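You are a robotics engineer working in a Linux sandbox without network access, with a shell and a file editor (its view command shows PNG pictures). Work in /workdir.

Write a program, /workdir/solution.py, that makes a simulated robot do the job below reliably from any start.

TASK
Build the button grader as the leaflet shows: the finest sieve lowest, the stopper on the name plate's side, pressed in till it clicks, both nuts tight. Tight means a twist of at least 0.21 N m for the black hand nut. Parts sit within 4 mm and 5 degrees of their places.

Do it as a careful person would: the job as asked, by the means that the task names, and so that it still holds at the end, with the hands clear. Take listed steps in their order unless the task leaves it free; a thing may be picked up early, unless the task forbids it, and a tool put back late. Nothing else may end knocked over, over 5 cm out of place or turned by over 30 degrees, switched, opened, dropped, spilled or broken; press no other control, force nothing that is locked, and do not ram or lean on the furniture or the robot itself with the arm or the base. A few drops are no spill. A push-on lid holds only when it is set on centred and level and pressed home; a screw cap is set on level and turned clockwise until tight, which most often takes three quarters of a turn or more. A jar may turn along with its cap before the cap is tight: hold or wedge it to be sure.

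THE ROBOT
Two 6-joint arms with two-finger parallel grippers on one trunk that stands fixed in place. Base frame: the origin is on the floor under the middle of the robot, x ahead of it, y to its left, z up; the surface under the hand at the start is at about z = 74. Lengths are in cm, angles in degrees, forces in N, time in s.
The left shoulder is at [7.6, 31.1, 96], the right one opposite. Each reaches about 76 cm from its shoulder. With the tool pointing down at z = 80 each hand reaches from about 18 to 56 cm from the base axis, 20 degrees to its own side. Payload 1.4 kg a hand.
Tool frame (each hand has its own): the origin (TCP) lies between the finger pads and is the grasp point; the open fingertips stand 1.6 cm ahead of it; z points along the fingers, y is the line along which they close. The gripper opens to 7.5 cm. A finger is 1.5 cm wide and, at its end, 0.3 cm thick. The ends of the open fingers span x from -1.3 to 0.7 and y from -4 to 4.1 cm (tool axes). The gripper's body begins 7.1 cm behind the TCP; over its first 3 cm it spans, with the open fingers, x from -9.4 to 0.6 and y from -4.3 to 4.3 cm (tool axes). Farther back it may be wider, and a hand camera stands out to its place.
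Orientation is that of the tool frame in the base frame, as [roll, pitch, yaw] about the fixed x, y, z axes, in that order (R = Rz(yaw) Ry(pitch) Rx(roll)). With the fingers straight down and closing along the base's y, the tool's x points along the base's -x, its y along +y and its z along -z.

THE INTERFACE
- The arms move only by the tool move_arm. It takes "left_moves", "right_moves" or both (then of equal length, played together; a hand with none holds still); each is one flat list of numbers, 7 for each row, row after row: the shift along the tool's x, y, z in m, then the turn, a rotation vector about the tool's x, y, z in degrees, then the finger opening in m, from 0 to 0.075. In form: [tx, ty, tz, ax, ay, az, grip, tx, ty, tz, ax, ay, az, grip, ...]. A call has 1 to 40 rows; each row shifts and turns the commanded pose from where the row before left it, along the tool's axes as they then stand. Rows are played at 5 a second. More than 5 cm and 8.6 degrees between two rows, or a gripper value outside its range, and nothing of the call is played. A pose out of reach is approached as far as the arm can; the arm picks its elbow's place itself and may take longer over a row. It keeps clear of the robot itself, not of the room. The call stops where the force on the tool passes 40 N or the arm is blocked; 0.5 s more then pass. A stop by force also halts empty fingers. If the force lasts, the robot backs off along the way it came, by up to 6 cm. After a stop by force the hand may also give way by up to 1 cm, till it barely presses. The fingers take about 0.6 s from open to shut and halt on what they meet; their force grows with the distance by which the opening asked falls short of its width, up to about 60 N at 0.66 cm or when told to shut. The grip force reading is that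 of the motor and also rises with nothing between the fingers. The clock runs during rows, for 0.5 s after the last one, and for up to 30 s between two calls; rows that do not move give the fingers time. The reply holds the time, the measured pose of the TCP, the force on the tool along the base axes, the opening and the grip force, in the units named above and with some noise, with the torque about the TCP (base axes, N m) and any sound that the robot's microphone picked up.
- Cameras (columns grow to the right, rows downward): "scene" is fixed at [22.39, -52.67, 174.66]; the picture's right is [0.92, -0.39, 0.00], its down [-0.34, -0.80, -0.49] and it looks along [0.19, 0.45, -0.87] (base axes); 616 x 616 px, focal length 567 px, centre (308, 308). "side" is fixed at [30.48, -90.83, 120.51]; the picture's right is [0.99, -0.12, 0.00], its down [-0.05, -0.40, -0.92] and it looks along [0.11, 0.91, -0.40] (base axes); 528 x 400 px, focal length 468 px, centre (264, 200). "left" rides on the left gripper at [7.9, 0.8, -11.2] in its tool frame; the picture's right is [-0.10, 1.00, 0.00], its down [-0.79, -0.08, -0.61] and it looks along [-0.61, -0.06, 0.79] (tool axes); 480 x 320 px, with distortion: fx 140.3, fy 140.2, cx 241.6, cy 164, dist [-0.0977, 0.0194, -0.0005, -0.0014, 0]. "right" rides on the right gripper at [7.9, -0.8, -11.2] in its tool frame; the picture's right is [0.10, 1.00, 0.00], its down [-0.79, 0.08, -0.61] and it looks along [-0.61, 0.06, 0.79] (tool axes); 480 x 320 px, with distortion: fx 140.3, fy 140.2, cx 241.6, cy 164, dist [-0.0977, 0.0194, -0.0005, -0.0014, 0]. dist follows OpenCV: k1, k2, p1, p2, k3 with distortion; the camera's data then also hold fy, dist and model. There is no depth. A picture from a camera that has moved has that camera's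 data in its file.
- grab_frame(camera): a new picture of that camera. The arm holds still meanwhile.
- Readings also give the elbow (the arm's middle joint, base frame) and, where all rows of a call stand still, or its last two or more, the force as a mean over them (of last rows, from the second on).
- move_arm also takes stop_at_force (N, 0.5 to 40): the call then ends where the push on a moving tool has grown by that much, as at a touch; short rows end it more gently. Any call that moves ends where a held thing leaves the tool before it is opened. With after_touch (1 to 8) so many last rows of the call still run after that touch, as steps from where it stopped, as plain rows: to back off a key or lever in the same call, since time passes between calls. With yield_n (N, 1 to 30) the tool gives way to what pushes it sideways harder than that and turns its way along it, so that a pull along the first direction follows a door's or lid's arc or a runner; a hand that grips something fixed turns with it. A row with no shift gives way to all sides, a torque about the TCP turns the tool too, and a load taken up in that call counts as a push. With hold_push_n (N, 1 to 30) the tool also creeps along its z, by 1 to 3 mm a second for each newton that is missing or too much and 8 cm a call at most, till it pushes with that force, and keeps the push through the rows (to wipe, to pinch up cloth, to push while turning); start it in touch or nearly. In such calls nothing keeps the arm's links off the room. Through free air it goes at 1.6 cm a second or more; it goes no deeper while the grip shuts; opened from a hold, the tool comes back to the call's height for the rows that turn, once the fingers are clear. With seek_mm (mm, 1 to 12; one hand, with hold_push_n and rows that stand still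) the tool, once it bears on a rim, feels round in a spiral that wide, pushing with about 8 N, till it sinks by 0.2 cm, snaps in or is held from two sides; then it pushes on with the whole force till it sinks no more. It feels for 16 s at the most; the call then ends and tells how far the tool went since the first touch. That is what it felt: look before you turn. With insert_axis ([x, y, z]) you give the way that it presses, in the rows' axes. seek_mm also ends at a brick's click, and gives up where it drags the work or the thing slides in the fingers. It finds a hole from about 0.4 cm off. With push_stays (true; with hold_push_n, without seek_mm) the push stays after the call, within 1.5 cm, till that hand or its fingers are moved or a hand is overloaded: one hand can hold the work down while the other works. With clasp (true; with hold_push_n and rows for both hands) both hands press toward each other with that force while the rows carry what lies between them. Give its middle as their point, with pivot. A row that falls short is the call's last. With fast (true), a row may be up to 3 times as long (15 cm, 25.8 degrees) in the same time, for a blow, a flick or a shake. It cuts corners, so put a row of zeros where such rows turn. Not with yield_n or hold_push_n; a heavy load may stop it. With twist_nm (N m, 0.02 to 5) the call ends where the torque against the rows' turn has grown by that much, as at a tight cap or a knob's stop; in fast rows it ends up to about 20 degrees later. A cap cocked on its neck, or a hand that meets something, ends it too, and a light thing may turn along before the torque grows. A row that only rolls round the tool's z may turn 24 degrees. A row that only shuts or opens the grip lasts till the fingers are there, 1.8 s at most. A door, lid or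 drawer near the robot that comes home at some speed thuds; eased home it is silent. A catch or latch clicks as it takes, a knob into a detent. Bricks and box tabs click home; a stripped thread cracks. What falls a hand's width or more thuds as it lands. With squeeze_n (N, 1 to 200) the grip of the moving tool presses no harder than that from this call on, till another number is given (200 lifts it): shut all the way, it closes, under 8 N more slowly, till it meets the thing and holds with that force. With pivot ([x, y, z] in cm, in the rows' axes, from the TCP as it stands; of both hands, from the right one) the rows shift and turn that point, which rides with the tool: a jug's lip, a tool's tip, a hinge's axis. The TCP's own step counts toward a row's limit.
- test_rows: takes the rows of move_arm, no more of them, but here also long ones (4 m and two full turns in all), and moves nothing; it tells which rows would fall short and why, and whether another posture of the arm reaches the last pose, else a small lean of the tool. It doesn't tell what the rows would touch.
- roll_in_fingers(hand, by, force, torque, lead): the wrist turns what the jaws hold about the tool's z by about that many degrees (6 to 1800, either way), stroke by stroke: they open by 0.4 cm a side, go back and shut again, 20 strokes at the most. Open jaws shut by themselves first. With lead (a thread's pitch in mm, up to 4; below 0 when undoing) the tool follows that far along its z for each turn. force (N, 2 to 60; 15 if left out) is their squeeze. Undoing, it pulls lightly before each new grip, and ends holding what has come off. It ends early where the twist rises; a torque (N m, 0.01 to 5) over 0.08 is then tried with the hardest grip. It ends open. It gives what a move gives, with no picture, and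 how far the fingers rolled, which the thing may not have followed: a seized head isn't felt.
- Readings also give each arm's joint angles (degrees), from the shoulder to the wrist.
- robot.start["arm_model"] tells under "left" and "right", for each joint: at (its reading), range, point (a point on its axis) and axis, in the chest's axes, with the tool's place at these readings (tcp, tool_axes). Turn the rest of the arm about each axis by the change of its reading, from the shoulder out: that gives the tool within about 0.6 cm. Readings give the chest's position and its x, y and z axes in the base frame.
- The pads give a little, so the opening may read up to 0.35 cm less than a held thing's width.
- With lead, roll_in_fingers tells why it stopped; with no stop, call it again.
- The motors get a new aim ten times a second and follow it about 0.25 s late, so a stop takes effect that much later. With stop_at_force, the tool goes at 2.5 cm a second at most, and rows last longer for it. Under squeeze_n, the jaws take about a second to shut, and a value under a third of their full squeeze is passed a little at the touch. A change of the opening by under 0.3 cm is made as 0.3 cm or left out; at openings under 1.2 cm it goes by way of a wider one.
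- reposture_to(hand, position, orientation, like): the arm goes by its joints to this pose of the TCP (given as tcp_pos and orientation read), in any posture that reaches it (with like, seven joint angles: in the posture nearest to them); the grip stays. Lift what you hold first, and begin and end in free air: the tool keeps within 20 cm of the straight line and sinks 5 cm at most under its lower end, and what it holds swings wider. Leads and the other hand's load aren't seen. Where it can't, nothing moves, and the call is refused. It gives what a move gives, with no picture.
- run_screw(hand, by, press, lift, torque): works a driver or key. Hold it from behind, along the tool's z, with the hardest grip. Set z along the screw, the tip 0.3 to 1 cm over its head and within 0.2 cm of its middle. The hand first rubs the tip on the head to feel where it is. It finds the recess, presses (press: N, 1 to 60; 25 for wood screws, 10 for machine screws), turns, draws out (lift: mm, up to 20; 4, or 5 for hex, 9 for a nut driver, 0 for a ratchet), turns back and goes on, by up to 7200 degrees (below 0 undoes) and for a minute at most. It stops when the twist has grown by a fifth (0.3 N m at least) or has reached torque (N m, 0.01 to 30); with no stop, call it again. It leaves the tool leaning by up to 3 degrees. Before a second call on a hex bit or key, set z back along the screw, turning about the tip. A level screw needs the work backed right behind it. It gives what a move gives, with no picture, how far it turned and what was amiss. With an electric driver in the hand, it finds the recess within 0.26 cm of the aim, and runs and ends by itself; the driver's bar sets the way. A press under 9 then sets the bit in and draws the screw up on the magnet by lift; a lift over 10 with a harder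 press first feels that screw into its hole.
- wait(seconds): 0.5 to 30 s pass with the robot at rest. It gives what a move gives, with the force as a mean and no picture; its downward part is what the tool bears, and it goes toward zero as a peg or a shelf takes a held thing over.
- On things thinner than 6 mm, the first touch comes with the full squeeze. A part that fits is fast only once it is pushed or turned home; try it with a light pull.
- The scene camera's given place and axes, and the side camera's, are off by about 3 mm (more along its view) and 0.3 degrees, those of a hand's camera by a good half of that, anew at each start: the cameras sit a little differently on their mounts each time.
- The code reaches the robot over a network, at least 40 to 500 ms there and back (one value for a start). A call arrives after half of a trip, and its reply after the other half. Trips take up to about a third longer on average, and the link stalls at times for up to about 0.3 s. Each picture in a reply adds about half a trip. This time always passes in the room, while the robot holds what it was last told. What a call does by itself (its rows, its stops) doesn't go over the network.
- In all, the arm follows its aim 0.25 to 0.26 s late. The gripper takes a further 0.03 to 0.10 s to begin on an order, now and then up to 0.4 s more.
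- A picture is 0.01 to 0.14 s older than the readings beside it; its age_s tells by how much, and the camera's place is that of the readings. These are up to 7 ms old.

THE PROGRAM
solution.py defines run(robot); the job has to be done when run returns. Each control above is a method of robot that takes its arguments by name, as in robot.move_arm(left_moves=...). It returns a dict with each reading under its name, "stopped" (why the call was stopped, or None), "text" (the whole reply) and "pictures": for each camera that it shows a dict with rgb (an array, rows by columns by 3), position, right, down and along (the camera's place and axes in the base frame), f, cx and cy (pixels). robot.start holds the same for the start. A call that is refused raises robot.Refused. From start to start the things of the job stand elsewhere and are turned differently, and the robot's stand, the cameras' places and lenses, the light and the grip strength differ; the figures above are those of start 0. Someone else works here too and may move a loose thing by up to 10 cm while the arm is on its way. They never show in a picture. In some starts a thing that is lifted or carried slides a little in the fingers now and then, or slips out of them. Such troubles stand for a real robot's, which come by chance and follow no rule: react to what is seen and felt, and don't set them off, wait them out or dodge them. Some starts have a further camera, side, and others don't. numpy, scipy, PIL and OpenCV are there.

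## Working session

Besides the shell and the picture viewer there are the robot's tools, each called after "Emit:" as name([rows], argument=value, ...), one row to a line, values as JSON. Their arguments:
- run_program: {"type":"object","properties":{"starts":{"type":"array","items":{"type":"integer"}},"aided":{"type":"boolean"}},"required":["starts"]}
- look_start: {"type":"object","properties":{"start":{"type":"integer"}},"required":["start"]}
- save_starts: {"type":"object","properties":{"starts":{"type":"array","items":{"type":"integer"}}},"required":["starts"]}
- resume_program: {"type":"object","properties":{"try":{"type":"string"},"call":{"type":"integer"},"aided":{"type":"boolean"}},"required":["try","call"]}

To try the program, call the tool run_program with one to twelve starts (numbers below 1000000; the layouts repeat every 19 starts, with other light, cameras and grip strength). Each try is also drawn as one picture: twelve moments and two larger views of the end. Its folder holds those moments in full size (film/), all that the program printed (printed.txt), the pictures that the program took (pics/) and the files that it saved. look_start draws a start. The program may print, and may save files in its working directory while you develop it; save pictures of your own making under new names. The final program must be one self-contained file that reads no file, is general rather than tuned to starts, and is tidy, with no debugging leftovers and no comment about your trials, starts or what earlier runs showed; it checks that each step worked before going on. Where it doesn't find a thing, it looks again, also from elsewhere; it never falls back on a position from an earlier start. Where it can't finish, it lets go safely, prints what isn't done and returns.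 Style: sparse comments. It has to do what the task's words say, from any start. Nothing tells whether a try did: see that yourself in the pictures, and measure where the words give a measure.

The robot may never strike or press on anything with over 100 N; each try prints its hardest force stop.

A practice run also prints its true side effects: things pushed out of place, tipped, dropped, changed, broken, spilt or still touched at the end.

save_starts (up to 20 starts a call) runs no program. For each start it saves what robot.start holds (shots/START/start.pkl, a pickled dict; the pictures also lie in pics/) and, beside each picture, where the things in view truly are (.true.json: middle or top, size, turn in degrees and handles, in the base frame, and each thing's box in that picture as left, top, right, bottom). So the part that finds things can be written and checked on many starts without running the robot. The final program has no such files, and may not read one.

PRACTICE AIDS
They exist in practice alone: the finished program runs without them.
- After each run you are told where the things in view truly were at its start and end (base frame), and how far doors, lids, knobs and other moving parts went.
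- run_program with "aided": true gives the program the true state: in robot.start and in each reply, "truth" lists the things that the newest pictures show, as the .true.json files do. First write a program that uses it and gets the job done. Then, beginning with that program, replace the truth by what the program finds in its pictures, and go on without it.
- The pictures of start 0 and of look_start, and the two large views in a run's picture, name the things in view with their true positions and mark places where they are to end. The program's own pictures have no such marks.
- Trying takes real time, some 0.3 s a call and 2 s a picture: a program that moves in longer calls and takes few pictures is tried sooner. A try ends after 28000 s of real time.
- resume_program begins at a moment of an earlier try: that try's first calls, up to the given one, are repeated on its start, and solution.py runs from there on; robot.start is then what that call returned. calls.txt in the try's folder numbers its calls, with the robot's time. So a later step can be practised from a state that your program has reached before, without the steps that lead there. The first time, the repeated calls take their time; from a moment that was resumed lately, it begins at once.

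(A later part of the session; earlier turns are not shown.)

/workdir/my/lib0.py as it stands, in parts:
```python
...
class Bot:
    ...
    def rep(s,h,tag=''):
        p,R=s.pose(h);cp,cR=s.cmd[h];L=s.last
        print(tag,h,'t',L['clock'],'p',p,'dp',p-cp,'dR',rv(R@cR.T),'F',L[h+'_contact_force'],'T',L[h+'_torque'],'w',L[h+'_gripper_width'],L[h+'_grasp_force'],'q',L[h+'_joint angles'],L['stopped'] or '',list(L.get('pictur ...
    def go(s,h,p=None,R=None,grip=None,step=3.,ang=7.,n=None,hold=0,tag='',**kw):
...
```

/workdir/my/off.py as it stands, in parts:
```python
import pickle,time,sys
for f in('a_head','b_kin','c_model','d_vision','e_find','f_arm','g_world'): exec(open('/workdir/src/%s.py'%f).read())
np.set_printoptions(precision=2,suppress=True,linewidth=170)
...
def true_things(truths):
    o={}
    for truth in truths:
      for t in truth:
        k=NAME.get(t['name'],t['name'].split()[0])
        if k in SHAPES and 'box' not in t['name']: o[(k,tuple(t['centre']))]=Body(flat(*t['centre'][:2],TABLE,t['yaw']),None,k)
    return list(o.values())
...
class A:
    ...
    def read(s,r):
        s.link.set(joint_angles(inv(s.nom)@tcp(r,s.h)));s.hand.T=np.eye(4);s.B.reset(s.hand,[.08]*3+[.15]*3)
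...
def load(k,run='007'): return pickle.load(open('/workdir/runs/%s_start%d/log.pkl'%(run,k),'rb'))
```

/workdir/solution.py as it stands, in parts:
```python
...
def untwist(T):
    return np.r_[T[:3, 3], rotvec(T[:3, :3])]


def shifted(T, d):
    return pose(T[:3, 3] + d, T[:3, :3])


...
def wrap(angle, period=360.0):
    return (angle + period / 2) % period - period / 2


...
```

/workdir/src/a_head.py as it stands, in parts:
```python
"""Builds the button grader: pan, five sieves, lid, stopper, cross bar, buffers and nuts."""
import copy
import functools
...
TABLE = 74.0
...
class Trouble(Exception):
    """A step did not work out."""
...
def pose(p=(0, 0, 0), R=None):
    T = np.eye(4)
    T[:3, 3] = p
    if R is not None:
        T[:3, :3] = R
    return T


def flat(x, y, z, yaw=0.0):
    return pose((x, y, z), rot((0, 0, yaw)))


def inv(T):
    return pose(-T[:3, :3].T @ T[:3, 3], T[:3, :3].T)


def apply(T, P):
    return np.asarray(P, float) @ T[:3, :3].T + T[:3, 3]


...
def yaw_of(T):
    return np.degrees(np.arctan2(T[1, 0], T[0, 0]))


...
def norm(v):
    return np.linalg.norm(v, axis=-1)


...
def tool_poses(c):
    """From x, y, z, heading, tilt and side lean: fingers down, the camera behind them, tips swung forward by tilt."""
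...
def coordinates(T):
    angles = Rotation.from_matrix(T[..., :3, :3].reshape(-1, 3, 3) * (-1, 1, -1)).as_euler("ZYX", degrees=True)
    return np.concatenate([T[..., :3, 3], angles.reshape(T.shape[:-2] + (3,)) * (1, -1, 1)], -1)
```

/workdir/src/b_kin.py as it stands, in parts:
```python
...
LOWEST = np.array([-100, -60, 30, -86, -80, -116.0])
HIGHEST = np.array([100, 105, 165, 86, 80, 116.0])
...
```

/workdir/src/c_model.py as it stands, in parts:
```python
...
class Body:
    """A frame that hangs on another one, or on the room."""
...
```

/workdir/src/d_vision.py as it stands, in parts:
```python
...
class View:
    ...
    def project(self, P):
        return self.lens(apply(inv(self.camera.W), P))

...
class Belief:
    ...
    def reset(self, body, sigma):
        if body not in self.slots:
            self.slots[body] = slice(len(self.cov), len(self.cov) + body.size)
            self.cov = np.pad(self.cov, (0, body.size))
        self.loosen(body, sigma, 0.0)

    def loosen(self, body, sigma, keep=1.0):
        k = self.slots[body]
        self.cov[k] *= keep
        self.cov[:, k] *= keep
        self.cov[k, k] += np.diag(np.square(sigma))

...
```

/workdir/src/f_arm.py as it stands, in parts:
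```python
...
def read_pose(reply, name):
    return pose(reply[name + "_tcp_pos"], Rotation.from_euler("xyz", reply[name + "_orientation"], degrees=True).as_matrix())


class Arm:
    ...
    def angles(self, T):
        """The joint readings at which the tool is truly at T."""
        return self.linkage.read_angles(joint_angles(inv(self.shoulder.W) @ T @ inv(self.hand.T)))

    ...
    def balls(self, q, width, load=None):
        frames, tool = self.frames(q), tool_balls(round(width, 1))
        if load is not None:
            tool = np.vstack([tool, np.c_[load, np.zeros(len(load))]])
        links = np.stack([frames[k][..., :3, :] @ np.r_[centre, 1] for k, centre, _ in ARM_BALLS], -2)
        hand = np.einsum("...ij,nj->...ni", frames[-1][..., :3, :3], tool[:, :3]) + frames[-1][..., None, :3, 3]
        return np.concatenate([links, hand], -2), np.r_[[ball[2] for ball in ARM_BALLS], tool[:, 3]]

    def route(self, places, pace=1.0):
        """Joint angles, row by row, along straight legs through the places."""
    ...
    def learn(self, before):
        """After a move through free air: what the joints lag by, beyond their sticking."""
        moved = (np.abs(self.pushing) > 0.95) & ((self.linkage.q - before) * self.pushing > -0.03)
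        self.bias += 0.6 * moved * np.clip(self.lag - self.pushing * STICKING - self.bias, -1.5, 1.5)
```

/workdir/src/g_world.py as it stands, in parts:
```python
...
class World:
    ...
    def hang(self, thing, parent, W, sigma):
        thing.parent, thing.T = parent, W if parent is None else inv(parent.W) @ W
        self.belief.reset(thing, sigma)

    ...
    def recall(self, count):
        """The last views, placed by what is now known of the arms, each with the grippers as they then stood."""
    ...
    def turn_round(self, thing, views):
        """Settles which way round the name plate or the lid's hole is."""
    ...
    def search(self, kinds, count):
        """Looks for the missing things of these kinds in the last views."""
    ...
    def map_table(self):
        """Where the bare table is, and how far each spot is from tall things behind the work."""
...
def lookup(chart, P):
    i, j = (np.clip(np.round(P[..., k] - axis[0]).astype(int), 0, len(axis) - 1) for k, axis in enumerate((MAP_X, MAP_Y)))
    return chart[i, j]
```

```bash
cd /workdir && cat > src/h_plan.py <<'E'


# ---------------------------------------------------------------- planning

PLATFORM = (0, 16.8, 43, 0, 0, 85)
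# Width of the place where a thing is held, and the opening that goes round it.
WIDTHS = dict({kind: (0.8, 2.8) for kind in TRAYS}, lid=(2.1, 4.2), bar=(2.2, 4.2), buffer=(2.15, 4.0),
              nut=(2.9, 4.8), stopper=(2.95, 4.8))
Grasp = collections.namedtuple("Grasp", "T family opening width cost")


def hold(x, y, tip, heading, tilt):
    """The tool pose whose pads meet the upright line at (x, y) and reach down to the height tip."""
    across = -0.3 + 0.016 * tilt
    drop = ((0.7 if tilt > 0 else -1.3) - across) * np.sin(np.radians(tilt))
    return tool_poses((x, y, tip + drop, heading, tilt, 0)) @ pose((-across, 0, -1.6))


@functools.lru_cache(None)
def grasps(kind):
    """Ways to hold a thing; those of one family differ only by a turn that leaves the thing the same."""
    found, (width, opening) = [], WIDTHS[kind]
    for tilt in range(-15, 46, 5):
        cost = (max(abs(tilt - 12) - 8, 0) / 14) ** 2
        if kind in TRAYS:
            for way, s, quarter in itertools.product((1, -1), (-3, -1.5, 0, 1.5), range(4)):
                T = flat(0, 0, 0, 90 * quarter) @ hold(s, 5.29 * way, 1.25, 0, tilt)
                found.append(Grasp(T, (tilt, way, s), opening, width, cost + 0.1 * s * s))
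        elif kind == "lid":
            for way, s in itertools.product((0, 180), (-1.5, 0, 1.5)):
                found.append(Grasp(flat(0, 0, 0, way) @ hold(s, 0, 1.7, 0, tilt), (tilt, way, s), opening, width, cost + 0.1 * s * s))
            found += [Grasp(hold(0, 0, 1.7, way, tilt), (tilt, way), 7.5, 5.9, cost + 1) for way in (90, -90)]
        elif kind == "bar":
            for way, s in itertools.product((0, 180), (-4, -2, 0, 2)):
                found.append(Grasp(flat(0, 0, 0, way) @ hold(s, 0, 0.15, 0, tilt), (tilt, s), opening, width, cost + 0.08 * s * s))
        else:
            tip = dict(buffer=0.15, nut=0.4, stopper=1.05)[kind]
            found += [Grasp(hold(0, 0, tip, heading, tilt), tilt, opening, width, cost) for heading in range(0, 360, 10)]
    return found


def load_points(kind, in_hand):
    shape = SHAPES[kind]
    return apply(in_hand, shape.points[shape.rank < 80 / len(shape.points)])


def shortfall(value, need, want):
    return np.where(value < need, np.inf, np.clip((want - value) / (want - need), 0, 1) ** 2)


def slack(q):
    return np.minimum(q - LOWEST, HIGHEST - q).min(-1)


class Planner:
    """Judges the poses of one arm among the things that stand round it."""

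    def __init__(self, world, arm, things=None, neighbour=True):
        self.world, self.arm = world, arm
        things = [thing for thing in world.things if thing.parent is not arm.hand] if things is None else things
        blocks = [(np.eye(4), PLATFORM)] + [(thing.W, block) for thing in things for block in BLOCKS[thing.kind]]
        if neighbour:
            other = world.other(arm)
            centres, radii = other.balls(other.linkage.q, other.width)
            chosen = (radii > 3) | (np.arange(len(radii)) % 3 == 0)
            blocks += [(pose(c), (0, 0, 0, r + 0.7, -r - 0.5, r + 0.5)) for c, r in zip(centres[chosen], radii[chosen])]
        self.frames = np.float32([inv(W @ pose((b[0], 0, (b[4] + b[5]) / 2))) for W, b in blocks])
        self.sizes = np.float32([(b[1], b[2], (b[5] - b[4]) / 2, b[3]) for _, b in blocks])

    def distances(self, P, chosen=slice(None)):
        frames, sizes = self.frames[chosen], self.sizes[chosen]
        local = (np.float32(P) @ frames[:, :3, :3].reshape(-1, 3).T).reshape(len(P), -1, 3) + frames[:, :3, 3]
        x, y, z = np.moveaxis(np.abs(local) - sizes[:, :3], -1, 0)
        side = np.hypot(np.maximum(x, 0), np.maximum(y, 0)) + np.minimum(np.maximum(x, y), 0) - sizes[:, 3]
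        return np.hypot(np.maximum(side, 0), np.maximum(z, 0)) + np.minimum(np.maximum(side, z), 0)

    def room(self, q, width, load=None):
        """For each posture the least distance to things, to the table, and to what stands tall behind the work."""
        centres, radii = self.arm.balls(q, width, load)
        near = self.distances(centres[:, ::7].reshape(-1, 3)).min(0) < 11
        near[0] = True
        gaps = self.distances(centres.reshape(-1, 3), near).min(1).reshape(len(q), -1) - radii
        floor = (centres[..., 2] - radii - TABLE)
        tall = np.maximum(lookup(self.world.tall, centres) - radii, floor - 28) if self.world.tall is not None else floor + 9
        return gaps.min(1), floor, tall.min(1)

    def pose_costs(self, T, width, load=None, rise=3.0):
        """How awkward it is to come straight down to each pose."""
        q = self.arm.angles(np.stack([T, pose((0, 0, rise)) @ T], 1))
        cost = 6 * shortfall(slack(q).min(1), 0, 14) + np.square(q[:, 0, 4:] / (55, 100)).sum(1)
        usable = np.flatnonzero(np.isfinite(cost))
        for k in np.array_split(usable, len(usable) // 60 + 1) if len(usable) else ():
            gap, floor, tall = self.room(q[k].reshape(-1, 6), width, load)
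            awkward = 8 * shortfall(gap, 0.15, 1.3) + 8 * shortfall(floor[:, :15].min(1), 0.3, 1.5) + 20 * shortfall(tall, -9, 2)
            cost[k] += awkward.reshape(-1, 2).max(1)
        return cost

    def path(self, goal, width, load=None):
        """Places to pass on a clear way to the goal, from a graph whose legs are checked when they are first wanted."""
        start, scale = self.arm.place, np.array([1, 1, 1, 5, 3, 2])

        def cost_of(places, need):
            q = self.arm.angles(tool_poses(places))
            gap, floor, tall = self.room(q, width, load)
            gap = np.minimum(gap, floor.min(1))
            return 6 * shortfall(gap, need, 3.0) + shortfall(slack(q), spare, 6) + 30 * shortfall(tall, -9, 3), gap

        spare = min(0, slack(self.arm.linkage.q) - 1)
        ends = np.array([start, goal])
        need = np.minimum(cost_of(ends, -9)[1] - 0.15, 1.0)
        random = np.random.default_rng(0)
        share = random.uniform(-0.1, 1.1, (260, 1)) + random.normal(0, 0.2, (260, 6))
        nodes = start + share * (goal - start) + random.normal(0, 1, (260, 6)) * (8, 8, 5, 15, 0 if load is not None else 6, 0)
        nodes[:, 2] += 4
        nodes[:, 4:] = nodes[:, 4:] if load is None else (start + goal)[4:] / 2
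        near = [end + (-back * np.cos(np.radians(end[3] * turn)), -back * np.sin(np.radians(end[3] * turn)), up, 0, 0, 0)
                for end in ends for up in (0, 3, 7, 13) for back, turn in ((0, 0), (6, 0), (13, 0), (6, 1), (13, 1))]
        nodes = np.vstack([near, nodes])
        nodes = np.vstack([ends, nodes[cost_of(nodes, 1.2)[0] < 3][:150]])
        lengths = norm((nodes[:, None] - nodes) / scale)
        costs, checked = lengths + 5, np.zeros(lengths.shape, bool)
        for attempt in range(1200):
            total, previous = dijkstra(costs * np.where(checked, 1, 1.15 + attempt / 150), indices=1, return_predecessors=True)
            if np.isinf(total[0]):
                break
            way = [0]
            while way[-1] != 1:
                way.append(previous[way[-1]])
            legs = [leg for leg in zip(way, way[1:]) if not checked[leg]]
            if not legs:
                return nodes[way[1:]]
            for a, b in legs:
                places = np.linspace(nodes[a], nodes[b], int(lengths[a, b] / 1.2) + 3)
                least = np.min([0.3 * norm(places[:, :3] - end[:3]) + own for end, own in zip(ends, need)], 0)
                costs[a, b] = costs[b, a] = costs[a, b] + 1.2 * cost_of(places, np.minimum(least, 1.0))[0].sum()
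                checked[a, b] = checked[b, a] = True
        raise Trouble(f"no clear way for the {self.arm.name} hand")

    def grasp_costs(self, kind, W):
        """For each family of grasps its best member on a thing at W, with the cost."""
        options, best = grasps(kind), {}
        for opening in {grasp.opening for grasp in options}:
            some = [grasp for grasp in options if grasp.opening == opening]
            for grasp, cost in zip(some, self.pose_costs(W @ np.array([grasp.T for grasp in some]), opening)):
                if cost + grasp.cost < best.get(grasp.family, (np.inf,))[0]:
                    best[grasp.family] = (cost + grasp.cost, grasp)
        return best
E
sed -i 's/^import copy/import collections\nimport copy/' src/a_head.py
sed -i "s/'f_arm','g_world')/'f_arm','g_world','h_plan')/" my/off.py
cat >> my/off.py <<'E'
import json,glob
def truth_world(k):
    class Rb: start=pickle.load(open('/workdir/shots/%d/start.pkl'%k,'rb'))
    w=World(Rb);tr=[json.load(open(f)) for f in glob.glob('/workdir/shots/%d/pics/*.true.json'%k)]
    w.things=true_things([t if isinstance(t,list) else t['things'] for t in tr])
    for b in w.things: w.belief.reset(b,FLAT)
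    return w
def seat(kind,k=0):
    if kind in TRAYS: return pose((0,0,DECK+PITCH*TRAYS.index(kind)))
    return pose(dict(lid=(0,0,17.6),stopper=(0,HOLE_Y,18.2),bar=(0,0,21.5),buffer=(ROD_X*(1-2*k),0,22.7),nut=(ROD_X*(1-2*k),0,23.7))[kind])
E
cat > my/u9.py <<'E'
exec(open('/workdir/my/off.py').read())
ORDER=list(TRAYS)+['lid','stopper','bar','buffer','buffer','nut','nut']
for k in range(19):
    w=truth_world(k);base=w.all('base')[0];out=[];t0=time.time();done=[]
    for i,kind in enumerate(ORDER):
        th=[b for b in w.all(kind) if b not in done][0];G=base.W@seat(kind,int(ORDER[i-1]==kind));rest=[b for b in w.things if b is not th];res=[]
        pk={};pl={}
        for h,a in w.arms.items():
            P=Planner(w,a,rest,False);pk[h]=P.grasp_costs(kind,th.W);pl[h]=P.grasp_costs(kind,G)
            res+=[(pk[h][f][0]+pl[h][f][0],h,f) for f in pk[h] if f in pl[h]]
        mn=lambda D:min([v[0] for d in D.values() for v in d.values()]+[99])
        r=min(res,key=lambda x:x[0]) if res else None
        out.append('%s:%s(%.0f,%.0f)'%(kind[:3],'%s%.0f'%(r[1][0],r[0]) if r else '--',mn(pk),mn(pl)));th.T=G;done.append(th)
    print(k,base.W[:2,3].round(),round(yaw_of(base.W)),' '.join(out),'%.0fs'%(time.time()-t0))
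E
export OMP_NUM_THREADS=1 OPENBLAS_NUM_THREADS=1; python3 my/u9.py
```

```text
0 [49. 15.] -84 whi:l8(1,3) red:r6(0,3) yel:l3(0,3) gre:r7(2,3) blu:l3(0,3) bla:l3(0,3) lid:l2(1,1) sto:l7(0,6) bar:l6(1,3) buf:r9(0,3) buf:l3(0,3) nut:l1(0,1) nut:l7(0,0) 2s
1 [45.  9.] 177 whi:l2(0,2) red:r2(0,2) yel:l2(0,2) gre:r2(0,2) blu:l2(0,2) bla:l2(0,2) lid:l4(0,0) sto:l6(0,6) bar:r9(0,0) buf:r3(0,1) buf:--(0,2) nut:--(0,0) nut:l8(0,1) 2s
2 [43. 13.] -172 whi:l2(0,2) red:l2(0,2) yel:l2(0,2) gre:r2(0,2) blu:l2(0,2) bla:l2(0,2) lid:l6(0,0) sto:l18(9,6) bar:l1(0,0) buf:r3(1,1) buf:l2(0,1) nut:l6(0,0) nut:l1(0,1) 2s
3 [46.  6.] -90 whi:l3(0,2) red:r3(0,2) yel:l3(0,2) gre:r2(0,2) blu:l3(0,2) bla:l3(0,2) lid:l2(1,1) sto:r7(0,6) bar:l3(0,2) buf:r3(0,2) buf:r14(0,3) nut:r1(0,0) nut:l5(0,0) 2s
4 [58. -1.] -100 whi:l12(2,3) red:r4(1,3) yel:r7(0,3) gre:r5(0,3) blu:l11(0,4) bla:r7(0,5) lid:l10(1,5) sto:r11(0,8) bar:--(0,99) buf:r7(0,5) buf:l13(0,9) nut:r4(0,2) nut:l6(0,3) 1s
5 [53. 17.] -91 whi:--(99,3) red:l12(1,3) yel:l3(0,3) gre:r14(0,3) blu:l3(0,3) bla:l3(0,3) lid:l2(1,1) sto:l6(0,6) bar:--(0,99) buf:l6(0,4) buf:l6(0,5) nut:--(5,1) nut:l4(0,0) 1s
6 [60. 10.] 39 whi:l3(0,3) red:r13(0,3) yel:l3(0,3) gre:r16(0,3) blu:l5(0,4) bla:l7(0,5) lid:--(1,5) sto:l14(0,10) bar:--(1,99) buf:--(0,99) buf:r7(0,4) nut:--(0,99) nut:l3(0,2) 1s
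7 [53.  6.] -95 whi:l11(4,3) red:r3(0,3) yel:l3(0,3) gre:r6(2,3) blu:l3(0,3) bla:l4(0,3) lid:l3(1,2) sto:l6(0,6) bar:--(1,99) buf:r6(0,4) buf:--(1,5) nut:r3(0,2) nut:--(0,1) 2s
8 [39. 20.] -95 whi:l3(0,2) red:l3(0,2) yel:l3(0,3) gre:r4(0,3) blu:l3(0,3) bla:l3(0,3) lid:l2(1,1) sto:l6(0,6) bar:l4(0,3) buf:l7(1,2) buf:l5(0,3) nut:r2(0,0) nut:l5(0,0) 2s
9 [44. 14.] -83 whi:l3(0,2) red:l3(0,2) yel:l3(0,2) gre:r3(0,2) blu:l2(0,2) bla:l3(0,2) lid:l2(0,1) sto:l14(0,6) bar:l6(0,1) buf:l2(0,2) buf:l8(0,2) nut:r2(0,0) nut:--(0,0) 2s
10 [60.  8.] -95 whi:l11(1,3) red:l11(0,5) yel:l10(0,7) gre:r11(0,7) blu:l10(0,6) bla:l8(0,5) lid:--(0,3) sto:l8(0,7) bar:--(0,99) buf:r14(0,11) buf:--(0,8) nut:--(0,99) nut:l4(0,2) 1s
11 [54. 10.] 179 whi:l3(1,2) red:r5(1,2) yel:l2(0,2) gre:r5(0,2) blu:l2(0,2) bla:l2(0,2) lid:--(1,1) sto:--(0,8) bar:l3(0,1) buf:r6(0,1) buf:--(0,5) nut:l0(0,0) nut:l12(0,9) 1s
12 [49.  6.] -83 whi:l2(0,2) red:r3(0,2) yel:l2(0,2) gre:r3(0,2) blu:l3(0,2) bla:l3(0,2) lid:l3(1,1) sto:--(99,6) bar:l4(0,2) buf:r6(0,4) buf:--(0,2) nut:r2(0,1) nut:--(0,0) 1s
13 [50. 11.] -91 whi:l4(1,3) red:r4(0,3) yel:l3(0,3) gre:r12(1,3) blu:l3(0,3) bla:l3(0,3) lid:l2(1,1) sto:r13(0,6) bar:l9(0,6) buf:r6(0,4) buf:l9(0,4) nut:r3(0,1) nut:l8(0,0) 1s
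14 [52.  6.] -91 whi:l3(0,2) red:r3(0,2) yel:l3(0,3) gre:r4(1,3) blu:l3(0,3) bla:l4(0,3) lid:l3(1,2) sto:l6(0,6) bar:--(0,99) buf:r6(0,4) buf:--(0,4) nut:r2(0,1) nut:--(0,0) 1s
15 [53.  8.] -94 whi:l3(0,3) red:r4(0,3) yel:l3(0,3) gre:r5(0,3) blu:l3(0,3) bla:l3(0,3) lid:l3(1,2) sto:r13(0,6) bar:--(0,99) buf:r7(2,5) buf:l6(0,5) nut:r4(0,2) nut:--(0,1) 1s
16 [49.  5.] -88 whi:l3(0,2) red:r2(0,2) yel:l3(0,2) gre:r2(0,2) blu:l3(0,2) bla:l3(0,2) lid:l3(1,1) sto:r7(0,6) bar:l5(0,3) buf:r4(0,3) buf:l3(0,3) nut:r1(0,1) nut:l5(0,0) 1s
17 [48. 15.] 87 whi:l3(0,3) red:l3(0,3) yel:l3(0,3) gre:r5(0,3) blu:l3(0,3) bla:l3(0,3) lid:l5(0,1) sto:l13(0,6) bar:l9(0,6) buf:l6(0,4) buf:r6(0,3) nut:l11(0,0) nut:l9(0,0) 2s
18 [49.  4.] -97 whi:l3(0,2) red:r2(0,2) yel:l3(0,2) gre:r3(0,2) blu:l3(0,2) bla:r3(0,2) lid:--(0,1) sto:l6(0,6) bar:r11(0,4) buf:r3(0,2) buf:--(0,4) nut:r1(0,1) nut:l0(0,0) 2s
```

```bash
cd /workdir && cat > src/i_moves.py <<'E'


# ---------------------------------------------------------------- moving

# Places of the left hand from which it surveys the table; the right hand's are mirrored.
SURVEY = ((24, 30, 101, 0, 6), (31, 11, 103, -35, 12), (40, 17, 103, -80, 22), (52, 27, 102, -5, 36),
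          (40, 40, 101, 75, 16), (33, 50, 99, 15, 8))
REST = (24, 42, 100, 5, 8)


def raised(T, height):
    return shifted(T, (0, 0, height))


def mirrored(arm, place):
    return np.r_[place, 0] * (1, arm.side, 1, arm.side, 1, 1)


class Mover:
    def __init__(self, robot):
        self.robot, self.world = robot, World(robot)
        self.arms, self.belief = self.world.arms, self.world.belief

    def play(self, routes, free=True, extra=0.0, **options):
        """Plays each arm's route of joint angles; free says that the hands touch nothing."""
        before = {arm: arm.linkage.q for arm in routes}
        rows = {arm: arm.rows(route, extra) for arm, route in routes.items()}
        count = max(map(len, rows.values())) + 1
        for arm, own in rows.items():
            own += [[0] * 6 + [arm.grip / 100]] * (count - len(own))
        for k in range(0, count, 40):
            moves = {arm.name + "_moves": np.ravel(own[k:k + 40]).tolist() for arm, own in rows.items()}
            reply = self.robot.move_arm(**moves, **options)
            if reply["stopped"]:
                break
        self.reply = reply
        for arm in self.arms.values():
            arm.read(reply, routes.get(arm, ()))
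        for arm in routes:
            if reply["stopped"]:
                arm.command = read_pose(reply, arm.name)
                arm.bias, arm.pushing = np.zeros((2, 6))
            elif free and len(routes[arm]):
                arm.learn(before[arm])
        if reply["stopped"]:
            raise Trouble(f"a move was stopped: {reply['stopped']}")

    def grip(self, arm, opening, squeeze=200):
        arm.grip = opening
        self.play({arm: []}, squeeze_n=squeeze)
        for _ in range(3):
            width = arm.width
            self.play({arm: []})
            if abs(arm.width - width) < 0.06:
                break

    def reach(self, arm, T, within=0.12, pace=0.6, free=True):
        """Goes straight to a pose near by and corrects till the tool is there."""
        self.play({arm: arm.route([coordinates(T)], pace)}, free)
        for _ in range(4):
            off = untwist(inv(arm.hand.W) @ T)
            if max(norm(off[:3]), norm(off[3:]) / 6) < within:
                break
            self.play({arm: [arm.angles(T)]}, free)

    def travel(self, arm, T, opening=None):
        load = None if arm.held is None else load_points(arm.held.kind, arm.held.T)
        width = arm.width if opening is None else max(arm.width, opening)
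        places = Planner(self.world, arm).path(coordinates(T), width, load)
        arm.grip = arm.grip if opening is None else opening
        self.play({arm: arm.route(places, 1.0 if load is None else 0.7)})

    def rest(self, arm):
        self.travel(arm, tool_poses(mirrored(arm, REST)))

    def survey(self):
        world = self.world
        large = [kind for kind in KIT if SHAPES[kind].radius > 3 and kind != "bar"]
        world.look("scene")
        world.search(large, 1)
        for arm in self.arms.values():
            clear = arm.place + (-2, 0, max(0, 101 - arm.place[2]), 0, 0, 0)
            self.play({arm: arm.route([clear, mirrored(arm, SURVEY[0])])})
        for arm in self.arms.values():
            for place in SURVEY:
                self.play({arm: arm.route([mirrored(arm, place)])})
                world.look(arm.name)
                if len(world.things) < 3:
                    world.search(large, 1)
            self.play({arm: arm.route([mirrored(arm, REST)])})
        world.look("scene")
        world.search(KIT, 13)
        for thing in world.all("base") + world.all("lid"):
            world.turn_round(thing, world.recall(13))
        world.map_table()
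E
cat > my/dev.py <<'E'

# ---- dev hooks
import pickle, time, traceback, os
np.set_printoptions(precision=2,suppress=True,linewidth=200)
LOG=open('log.txt','a',buffering=1);T0=time.time();CALLS=[0]
def say(*a): print('%4.0f #%d'%(time.time()-T0,CALLS[0]),*a,file=LOG)
def draw(e,k=2):
    im=cv2.resize(e.view.rgb[:,:,::-1].astype(np.uint8),None,fx=k,fy=k,interpolation=cv2.INTER_CUBIC)
    if len(e.owner):
        W=np.array([b.W for b in e.bodies])[e.owner];uv=e.view.project(np.einsum('nij,nj->ni',W[:,:3,:3],e.local)+W[:,:3,3])
        for u,h in zip(uv,e.match): cv2.circle(im,tuple(int(round(((x+.5)*k-.5)*16)) for x in u),10,(0,255,0) if h>.5 else (0,255,255) if h>.15 else (0,0,255),-1,cv2.LINE_AA,4)
    return im
NAME={'grader base':'base','white catch pan':'white','wooden lid':'lid','cross bar':'bar','rubber buffer':'buffer','orange stopper':'stopper','black hand nut':'nut'}
class Proxy:
    def __init__(s,r): s.r=r;s.start=r.start;s.Refused=r.Refused;s.truth=None
    def __getattr__(s,n):
        f=getattr(s.r,n)
        def g(**k):
            CALLS[0]+=1;o=f(**k)
            if o.get('truth'): s.truth=o['truth']
            if o.get('stopped'): say('STOPPED',o['stopped'])
            for l in o.get('text','').split('\n'):
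                if n!='grab_frame' and not l.startswith(('clock','left_','right_','chest','left joints','right joints')): say('TEXT',l)
            return o
        return g
_look=World.look
def look(s,*n,**k):
    r=_look(s,*n,**k)
    if s.things and s.table is not None:
        for name,e in zip(n,s.belief.edges): cv2.imwrite('o%04d_%s.jpg'%(CALLS[0],name),draw(e),[cv2.IMWRITE_JPEG_QUALITY,88])
    return r
World.look=look
def true_rel(m,kind,near=None):
    """true centre of a thing in the true base's frame, yaw against the base, tilt"""
    tr=m.robot.truth or [];T=[t for t in tr if NAME.get(t['name'],t['name'].split()[0])==kind and 'box' not in t['name']]
    b=[t for t in tr if t['name']=='grader base']
    if b: m.tb=flat(*b[0]['centre'][:2],TABLE,b[0]['yaw'])
    if not T or not hasattr(m,'tb'): return None
    t=min(T,key=lambda t:norm(np.array(t['centre'])-near)) if near is not None else T[0]
    return apply(inv(m.tb),t['centre']),round(wrap(t['yaw']-yaw_of(m.tb)),1),t.get('tilt')
def save_state(m,name):
    r=m.robot;m.robot=m.world.robot=None;v=m.world.views;m.world.views=v[-2:];e=m.belief.edges;m.belief.edges=None
    ids={id(s):k for k,s in SHAPES.items()}
    class P(pickle.Pickler):
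        def persistent_id(s,o):
            if id(o) in ids: return ('shape',ids[id(o)])
            if isinstance(o,type) and globals().get(o.__name__) is o and o.__module__==Body.__module__: return ('class',o.__name__)
        def reducer_override(s,o):
            if type(o).__module__==Body.__module__ and not isinstance(o,(type,tuple)) and hasattr(o,'__dict__'): return (object.__new__,(type(o),),o.__dict__)
            return NotImplemented
    try: P(open(name+'.pkl','wb')).dump((CALLS[0],m.__dict__))
    except Exception as x: say('save failed',x)
    m.robot=m.world.robot=r;m.world.views=v;m.belief.edges=e;say('STATE',name)
def load_state(cls,robot,path):
    class U(pickle.Unpickler):
        def persistent_load(s,p): return SHAPES[p[1]] if p[0]=='shape' else globals()[p[1]]
    m=object.__new__(cls);CALLS[0],d=U(open(path,'rb')).load();m.__dict__.update(d);m.robot=m.world.robot=robot
    return m
E
cat > my/x1.py <<'E'
def seat(kind,k=0):
    if kind in TRAYS: return pose((0,0,DECK+PITCH*TRAYS.index(kind)))
    return pose(dict(lid=(0,0,17.6),stopper=(0,HOLE_Y,18.2),bar=(0,0,21.5),buffer=(ROD_X*(1-2*k),0,22.7),nut=(ROD_X*(1-2*k),0,23.7))[kind])
class X(Mover):
    def choose(s,th,G):
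        w=s.world;rest=[b for b in w.things if b is not th];res=[]
        for a in s.arms.values():
            P=Planner(w,a,rest,False);pk=P.grasp_costs(th.kind,th.W);pl=P.grasp_costs(th.kind,G)
            res+=[(pk[f][0]+pl[f][0],a,pk[f][1],pl[f][1]) for f in pk if f in pl]
        return min(res,key=lambda r:r[0])
    def pick(s,a,th,g):
        w=s.world
        s.travel(a,raised(th.W@g.T,4.5),g.opening)
        s.belief.loosen(th,.1*FLAT*(1,1,1,1,1,th.shape.radius>3))
        say('hover',w.look(a.name)[1][th])
        s.reach(a,raised(th.W@g.T,2.3),.2);say('low',w.look(a.name)[1][th],untwist(inv(th.W@g.T)@a.hand.W))
        s.reach(a,th.W@g.T);say('at',untwist(inv(th.W@g.T)@a.hand.W))
        s.grip(a,0);say('width',a.width,s.reply[a.name+'_grasp_force']);W=th.W
        s.belief.loosen(th,.15*FLAT*(1,1,5,10,10,4*(th.shape.radius>3)));say('shut',w.look(a.name)[1][th],untwist(inv(W)@th.W))
        w.hang(th,a.hand,th.W,(.06,.06,.06,1.5,1.5,.7*(th.shape.radius>3)));a.held=th;T=th.T
        s.play({a:a.route([a.place+(0,0,4,0,0,0)],.5)});say('lifted',w.look(a.name)[1][th],untwist(inv(T)@th.T),a.width,'vs plan',untwist(g.T@th.T))
    def rep(s,a,th,G,tag,cams=None):
        T=th.T;s.belief.loosen(th,(.03,.03,.03,.3,.3,.2*(th.shape.radius>3)));sup=s.world.look(*(cams or[a.name]))[1][th]
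        say(tag,sup,'off',untwist(inv(G())@th.W),'slid',untwist(inv(T)@th.T),'lag',a.lag-a.bias,'TRUE',true_rel(s,th.kind,th.W[:3,3]))
    def place(s,a,th,S,heights):
        w=s.world;base=w.all('base')[0];G=lambda:base.W@S
        s.travel(a,raised(G(),heights[0]+1.5)@inv(th.T));s.rep(a,th,G,'hover')
        for h in heights:
            s.reach(a,raised(G(),h)@inv(th.T),.1,free=h>.7);s.rep(a,th,G,'h %.1f'%h)
        s.grip(a,WIDTHS[th.kind][1]-.4);a.held=None;w.hang(th,base,th.W,(.1,.1,.1,1,1,1));s.rep(a,th,G,'open')
        s.play({a:a.route([a.place+(0,0,3.5,0,0,0)],.5)});s.rep(a,th,G,'clear')
def run(robot):
    m=X(Proxy(robot));w=m.world
    try:
        m.survey();say([(t.kind,t.W[:2,3].round(1)) for t in w.things]);base=w.all('base')[0];last=None;save_state(m,'survey')
        for kind in TRAYS+('lid',):
            th=w.all(kind)[0];c,a,g,g2=m.choose(th,base.W@seat(kind));say('==',kind,a.name,round(c,1),g.family)
            if last and last is not a: m.rest(last)
            last=a;m.pick(a,th,g);m.place(a,th,seat(kind)@g2.T@inv(g.T),(1.0,.3,-.1))
        m.rest(last);w.look('scene');save_state(m,'stack')
    except Exception: say(traceback.format_exc());print(traceback.format_exc())
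E
cat > mk.sh <<'E'
#!/bin/sh
cat src/*.py my/dev.py "$@" > solution.py
E
chmod +x mk.sh; ./mk.sh my/x1.py; python3 -m py_compile solution.py
```

```text
(no output)
```

Emit:
run_program(starts=[16,3], aided=true)

```text
start 16: the program ran to its end; ended at 486 s after 282 calls; force stops 0; side effects: gr lid is still touched; picture: runs/008_start16/film.png
truly, at the start (base frame, cm): grader base middle [48.7, 4.8, 86.4], turned -88.0 degrees; white catch pan middle [59.8, 45.6, 75.5], turned 23.0 degrees; red sieve middle [53.1, -16.7, 75.5], turned -169.0 degrees; yellow sieve middle [34.2, 28.2, 75.5], turned -137.0 degrees; green sieve middle [52.8, -37.8, 75.5], turned -32.0 degrees; blue sieve middle [32.4, 49.5, 75.5], turned -20.0 degrees; black sieve middle [37.4, -16.1, 75.5], turned -96.0 degrees; wooden lid middle [53.3, 26.1, 75.5], turned -101.0 degrees; cross bar middle [32.0, 5.1, 74.6], turned 94.0 degrees; rubber buffer middle [40.7, -48.6, 74.5], turned -178.0 degrees; rubber buffer middle [25.4, -13.3, 74.5], turned 52.0 degrees; orange stopper middle [34.8, -38.2, 75.1], turned 153.0 degrees; black hand nut middle [37.5, -26.0, 74.8], turned -111.0 degrees; black hand nut middle [30.1, -30.4, 74.8], turned 27.0 degrees
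truly, at the end (base frame, cm): grader base middle [48.7, 4.8, 86.4], turned -88.0 degrees; white catch pan middle [48.7, 4.8, 78.8], turned -88.0 degrees; red sieve middle [48.8, 4.8, 81.3], turned -88.0 degrees; yellow sieve middle [48.9, 4.8, 83.8], turned -178.0 degrees; green sieve middle [49.0, 4.7, 86.3], turned 92.0 degrees; blue sieve middle [48.9, 4.7, 88.8], turned -178.0 degrees; black sieve middle [49.0, 4.8, 91.3], turned -88.0 degrees; wooden lid middle [24.0, 41.6, 97.1], turned -86.0 degrees; cross bar middle [32.0, 5.1, 74.6], turned 94.0 degrees; rubber buffer middle [40.7, -48.6, 74.5], turned -178.0 degrees; rubber buffer middle [25.4, -13.3, 74.5], turned 52.0 degrees; orange stopper middle [34.8, -38.2, 75.1], turned 153.0 degrees; black hand nut middle [37.5, -26.0, 74.8], turned -111.0 degrees; black hand nut middle [30.1, -30.4, 74.8], turned 27.0 degrees

start 3: the program ran to its end; ended at 521 s after 281 calls; force stops 0; side effects: gr lid is still touched; picture: runs/008_start3/film.png
truly, at the start (base frame, cm): grader base middle [45.7, 6.4, 86.4], turned -90.0 degrees; white catch pan middle [59.8, 42.5, 75.5], turned -62.0 degrees; red sieve middle [59.4, -15.9, 75.5], turned 171.0 degrees; yellow sieve middle [34.6, 30.9, 75.5], turned -76.0 degrees; green sieve middle [56.6, -39.0, 75.5], turned -39.0 degrees; blue sieve middle [34.0, 47.2, 75.5], turned 167.0 degrees; black sieve middle [37.3, -16.2, 75.5], turned -11.0 degrees; wooden lid middle [59.8, 26.1, 75.5], turned -84.0 degrees; cross bar middle [30.2, 10.8, 74.6], turned -63.0 degrees; rubber buffer middle [40.6, -27.4, 74.5], turned -148.0 degrees; rubber buffer middle [32.6, -33.6, 74.5], turned 17.0 degrees; orange stopper middle [39.9,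 -47.0, 75.1], turned -104.0 degrees; black hand nut middle [27.3, -29.6, 74.8], turned -136.0 degrees; black hand nut middle [35.1, -28.1, 74.8], turned 30.0 degrees
truly, at the end (base frame, cm): grader base middle [45.7, 6.4, 86.4], turned -90.0 degrees; white catch pan middle [45.8, 6.5, 78.8], turned -179.0 degrees; red sieve middle [45.8, 6.5, 81.3], turned -179.0 degrees; yellow sieve middle [45.7, 6.4, 83.8], turned -180.0 degrees; green sieve middle [45.7, 6.5, 86.3], turned 90.0 degrees; blue sieve middle [32.0, 53.5, 75.5], turned 170.0 degrees; black sieve middle [45.7, 6.5, 88.8], turned 0.0 degrees; wooden lid middle [24.6, 42.6, 98.4], turned -85.0 degrees; cross bar middle [30.2, 10.8, 74.6], turned -63.0 degrees; rubber buffer middle [40.6, -27.4, 74.5], turned -148.0 degrees; rubber buffer middle [32.6, -33.6, 74.5], turned 17.0 degrees; orange stopper middle [39.9, -47.0, 75.1], turned -104.0 degrees; black hand nut middle [27.3, -29.6, 74.8], turned -136.0 degrees; black hand nut middle [35.1, -28.1, 74.8], turned 30.0 degrees
```

```bash
cd /workdir; ls -d runs/* | tail -2; cut -c1-230 runs/008_start16/log.txt | head -70
```

```text
runs/008_start16
runs/008_start3
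  56 #30 [('red', array([ 53.4, -16.3])), ('yellow', array([34.5, 28.7])), ('green', array([ 53.1, -37.4])), ('black', array([ 37.7, -15.7])), ('blue', array([32.6, 49.9])), ('base', array([49. ,  5.2])), ('white', array([60., 46.
  56 #30 STATE survey
  56 #30 == white left 2.6 (25, -1, 0)
  65 #32 hover [361.   267.97]
  66 #34 low [356.   257.93] [-0.9  -0.06 -1.96  0.26 -0.13  0.01]
  66 #36 at [-0.03 -0.08 -0.07  0.15  0.16 -0.28]
  67 #38 width 0.74 56.9
  68 #39 shut [322.  223.6] [-0.01 -0.05  0.   -0.03 -0.01 -0.04]
  69 #41 lifted [322.   213.47] [-0.   -0.   -0.   -0.06  0.01 -0.02] 0.74 vs plan [-0.05  0.08 -0.11  0.24 -0.06 -0.07]
  86 #44 hover [262.  199.4] off [-0.04 -0.31  2.58 -0.43  0.1  -0.4 ] slid [ 0.   -0.   -0.01 -0.02 -0.03 -0.02] lag [ 0.38  0.92 -0.67 -0.15 -0.47  0.38] TRUE (array([-0.01, -0.3 ,  7.2 ]), np.float64(0.0), 1)
  88 #47 h 1.0 [226.   163.52] off [ 0.04  0.07  1.07  0.11 -0.07 -0.01] slid [ 0.01 -0.   -0.01 -0.02 -0.04 -0.  ] lag [ 0.38  0.73 -0.63 -0.44 -0.51  0.46] TRUE (array([ 0.1, -0. ,  5.7]), np.float64(0.0), 0)
  91 #51 h 0.3 [224.   185.52] off [-0.01  0.06  0.25 -0.25  0.03 -0.04] slid [ 0.   -0.    0.   -0.07 -0.01 -0.06] lag [ 0.21  0.43 -0.2  -0.78  0.59 -0.49] TRUE (array([-0. ,  0. ,  4.9]), np.float64(0.0), 0)
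  95 #57 h -0.1 [227.   185.65] off [ 0.01  0.03  0.14  0.16 -0.08  0.2 ] slid [ 0.   -0.    0.01  0.09  0.01 -0.04] lag [-0.3   0.9  -0.55 -0.57 -0.54 -0.15] TRUE (array([-0. ,  0. ,  4.8]), np.float64(0.0), 0)
  97 #60 open [253.   208.31] off [ 0.04  0.03  0.11  0.19 -0.07  0.16] slid [-0.12 -0.15 -0.14 -0.16  0.2   0.07] lag [-0.28  0.81 -0.18 -0.62 -0.47 -0.23] TRUE (array([-0. ,  0. ,  4.8]), np.float64(0.0), 0)
  99 #62 clear [272.   223.34] off [ 0.05  0.04  0.13  0.1  -0.13  0.2 ] slid [ 0.01  0.    0.02 -0.09 -0.07  0.04] lag [-0.12 -0.65 -0.58  0.59 -0.45 -0.19] TRUE (array([-0. ,  0. ,  4.8]), np.float64(0.0), 0)
  99 #62 == red right 3.3 (20, 1, 0)
 104 #65 hover [363.   334.98]
 106 #67 low [361.   330.47] [-0.85  0.02 -2.17  0.06 -0.09 -0.21]
 106 #68 at [ 0.02  0.04  0.05 -0.11  0.09  0.17]
 107 #70 width 0.72 57.3
 108 #71 shut [326.   297.88] [-0.    0.05 -0.   -0.06 -0.02  0.06]
 111 #73 lifted [326.   288.18] [ 0.01 -0.   -0.   -0.2  -0.02 -0.11] 0.72 vs plan [ 0.05 -0.03  0.17 -0.33 -0.21  0.01]
 124 #76 hover [268.   128.36] off [-0.21 -0.04  2.52  0.8  -0.04  0.57] slid [-0.07  0.04 -0.14  0.67 -0.54  0.41] lag [-0.38  0.64 -0.45  0.2   0.57 -0.36] TRUE (array([0.2 , 0.09, 9.3 ]), np.float64(0.0), 1)
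 128 #81 h 1.0 [277.   240.08] off [-0.06 -0.12  0.85 -0.09  0.73  0.12] slid [ 0.   -0.01 -0.11  0.01  0.6  -0.01] lag [ 0.3   0.67 -0.6   0.43 -0.44 -0.37] TRUE (array([0. , 0.1, 7.8]), np.float64(0.0), 1)
 132 #87 h 0.3 [276.   249.16] off [ 0.04 -0.18  0.56 -0.87 -0.19  0.06] slid [ 0.01 -0.02  0.   -0.55  0.02  0.01] lag [-0.2   0.97  0.52  0.47 -0.46  0.56] TRUE (array([0.01, 0.2 , 7.6 ]), np.float64(0.0), 1)
 136 #93 h -0.1 [278.  250.7] off [ 0.05 -0.09  0.3  -0.08 -0.09 -0.09] slid [-0.02  0.01 -0.03  0.23  0.16 -0.02] lag [-0.16  1.17  0.19  0.13  0.39 -0.47] TRUE (array([-0.1,  0.1,  7.3]), np.float64(0.0), 0)
 138 #96 open [303.   256.88] off [ 0.06 -0.1   0.22 -0.1   0.1  -0.32] slid [-0.02 -0.06  0.12 -0.11  0.29 -0.4 ] lag [-0.15  1.1  -0.14  0.48  0.2  -0.33] TRUE (array([-0.1,  0.1,  7.3]), np.float64(0.0), 0)
 140 #98 clear [315.   279.47] off [ 0.07 -0.12  0.23 -0.11  0.09 -0.34] slid [ 0.01 -0.03  0.01 -0.01 -0.01 -0.02] lag [-0.38 -0.53 -0.72  0.73  0.43 -0.28] TRUE (array([-0.1,  0.1,  7.3]), np.float64(0.0), 0)
 141 #98 == yellow left 4.4 (20, -1, 0)
 145 #101 hover [355.   329.52]
 146 #103 low [357.   319.56] [-0.68 -0.09 -2.16  0.24  0.26  0.19]
 147 #104 at [-0.    0.02  0.01 -0.11 -0.14  0.07]
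 148 #106 width 0.74 57.4
 149 #107 shut [320.   298.29] [ 0.04  0.    0.01 -0.03 -0.01 -0.1 ]
 151 #109 lifted [321.   305.78] [-0.    0.    0.01 -0.08  0.17 -0.06] 0.74 vs plan [ 0.06 -0.01  0.05  0.06  0.31 -0.32]
 156 #111 hover [273.   116.94] off [-0.    0.18  2.28 -0.59 -0.02 -0.04] slid [-0.03  0.1  -0.08 -0.69 -0.08 -0.15] lag [ 0.38  0.62 -0.7  -0.23  0.34 -0.36] TRUE (array([-0.1,  0. , 11.3]), np.float64(-90.0), 0)
 159 #114 h 1.0 [277.  172.7] off [-0.04  0.07  0.71  0.11  1.   -0.49] slid [-0.06 -0.02 -0.17  0.    0.96 -0.4 ] lag [-0.35  0.57 -0.7   0.47 -0.52  0.05] TRUE (array([ 0.1, -0. ,  9.9]), np.float64(-90.0), 1)
 163 #120 h 0.3 [283.   237.64] off [ 0.08 -0.02  0.54  0.35 -0.26  0.16] slid [ 0.02  0.   -0.13  0.62 -0.29  0.12] lag [-0.27  1.05  0.91 -0.86  0.62 -0.26] TRUE (array([0.1, 0.1, 9.9]), np.float64(-89.0), 1)
 168 #126 h -0.1 [280.   246.83] off [ 0.12 -0.03  0.46 -0.01 -0.53  0.21] slid [ 0.01 -0.   -0.06  0.33 -0.21  0.13] lag [-0.33  1.31  0.94 -0.88  0.59 -0.1 ] TRUE (array([0.1, 0.1, 9.9]), np.float64(-89.0), 1)
 171 #129 open [304.   263.27] off [ 0.16 -0.03  0.33  0.11  0.21  0.55] slid [-0.06  0.05 -0.14  0.2   0.92  0.36] lag [-0.33  1.26  0.97 -0.67  0.56 -0.12] TRUE (array([0.1, 0.1, 9.8]), np.float64(-89.0), 0)
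 172 #131 clear [310.   276.15] off [ 0.16 -0.03  0.35  0.03  0.31  0.53] slid [-0.    0.    0.02 -0.07  0.11 -0.02] lag [-0.12 -0.75 -0.5   0.53  0.47 -0.19] TRUE (array([0.1, 0.1, 9.8]), np.float64(-89.0), 0)
 173 #131 == green right 5.9 (20, 1, 0)
 177 #134 hover [361.   333.02]
 178 #138 low [363.  333.8] [-0.76  0.   -2.13  0.1   0.1  -0.08]
 179 #139 at [ 0.08 -0.02  0.02 -0.08 -0.01 -0.04]
 180 #141 width 0.72 56.9
 180 #142 shut [325.   300.39] [-0.03  0.03  0.    0.04  0.01  0.09]
 182 #144 lifted [325.   309.33] [ 0.   -0.   -0.    0.03 -0.05  0.03] 0.72 vs plan [-0.01 -0.1   0.22 -0.1   0.02  0.08]
 194 #147 hover [278.   237.56] off [ 0.36  0.08  2.64  0.28 -0.7   0.16] slid [-0.   -0.   -0.01 -0.01 -0.22  0.1 ] lag [-0.38  0.89 -0.8   0.26  0.4  -0.49] TRUE (array([ 0.09, -0.4 , 14.5 ]), np.float64(-180.0), 1)
 197 #153 h 1.0 [269.   227.06] off [ 0.11  0.09  0.9   0.12 -0.33  0.43] slid [-0.01  0.01  0.02 -0.09  0.1   0.03] lag [-0.2   0.66  0.67  0.29  0.37 -0.3 ] TRUE (array([ 0.2 , -0.11, 12.8 ]), np.float64(-180.0), 0)
 202 #159 h 0.3 [270.   226.37] off [-0.16  0.02  0.84  0.09  0.55 -0.21] slid [ 0.01  0.01  0.    0.05 -0.06 -0.03] lag [ 0.2   1.06 -0.29 -0.65  0.99 -0.6 ] TRUE (array([ 0.1,  0.1, 12.7]), np.float64(-180.0), 1)
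 207 #165 h -0.1 [268.   228.02] off [-0.19  0.01  0.48  0.02  0.61 -0.11] slid [ 0.01  0.04  0.    0.44 -0.13  0.08] lag [-0.05  1.41  0.47  0.15  0.69 -0.59] TRUE (array([ 0.01,  0.2 , 12.4 ]), np.float64(-180.0), 1)
 209 #168 open [290.  243.4] off [-0.22 -0.02  0.32  0.35  0.39 -0.35] slid [-0.26 -0.21  0.62 -0.14  0.34 -0.4 ] lag [-0.05  1.06 -0.47  0.65  0.65 -0.43] TRUE (array([ 0.01,  0.2 , 12.3 ]), np.float64(-180.0), 0)
 211 #170 clear [302.   249.26] off [-0.22 -0.03  0.35  0.17  0.1  -0.3 ] slid [-0.   -0.01  0.03 -0.18 -0.29  0.05] lag [-0.35 -0.1  -1.07  0.94  0.51 -0.38] TRUE (array([ 0.01,  0.2 , 12.3 ]), np.float64(-180.0), 0)
 211 #170 == blue left 5.8 (20, -1, 0)
 215 #173 hover [353.   340.46]
 216 #175 low [355.   321.86] [-0.93  0.   -2.15  0.01 -0.1  -0.01]
 217 #177 at [-0.01 -0.02  0.08  0.09  0.01  0.46]
 217 #179 width 0.74 57.1
 218 #180 shut [323.   302.72] [ 0.1  -0.05  0.   -0.02 -0.04 -0.34]
 220 #182 lifted [322.   303.86] [ 0.01 -0.    0.   -0.03 -0.05 -0.06] 0.74 vs plan [-0.03  0.06  0.11  0.04  0.08  0.07]
 230 #185 hover [277.   241.54] off [-0.12 -0.38  2.42 -0.71 -0.22 -0.24] slid [-0.   -0.01  0.01 -0.18  0.02 -0.23] lag [ 0.37  0.92 -1.08  0.53 -0.32  0.46] TRUE (array([-0.11, -0.4 , 16.7 ]), np.float64(-90.0), 1)
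 233 #188 h 1.0 [270.   226.97] off [ 0.01 -0.13  1.01 -0.19 -0.13 -0.42] slid [ 0.01 -0.    0.01 -0.01 -0.07 -0.09] lag [-0.32  0.71  0.17 -0.56 -0.41  0.33] TRUE (array([ 0.1, -0.1, 15.3]), np.float64(-90.0), 0)
 237 #194 h 0.3 [268.   228.07] off [ 0.06  0.12  0.92  0.44 -0.02 -0.06] slid [-0.   -0.01  0.01 -0.05  0.03 -0.05] lag [-0.06  1.    1.34 -1.07 -0.77  0.41] TRUE (array([ 0.1,  0.1, 15.2]), np.float64(-90.0), 1)
 241 #200 h -0.1 [267.   239.74] off [ 0.02  0.14  0.56  0.45 -0.09 -0.07] slid [-0.01 -0.01  0.   -0.02  0.05 -0.09] lag [ 0.33  1.04  1.46 -1.15 -0.66  0.46] TRUE (array([ 0.1,  0.1, 14.9]), np.float64(-90.0), 1)
 244 #203 open [296.   265.23] off [ 0.04  0.13  0.49  0.04 -0.09 -0.04] slid [-0.11 -0.11 -0.01 -0.69  0.27  0.28] lag [ 0.33  1.07  1.17 -0.56 -0.55  0.23] TRUE (array([ 0.1,  0.1, 14.8]), np.float64(-90.0), 0)
 246 #205 clear [310.   272.23] off [ 0.04  0.14  0.5  -0.05  0.01  0.01] slid [-0.01  0.    0.01 -0.09  0.1   0.05] lag [ 0.38 -0.55 -0.72  0.76 -0.5   0.38] TRUE (array([ 0.1,  0.1, 14.8]), np.float64(-90.0), 0)
 246 #205 == black left 7.1 (20, -1, 0)
 248 #207 hover [362.  332.2]
 250 #212 low [356.   321.92] [-0.69 -0.16 -2.2   0.22  0.42 -0.6 ]
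```

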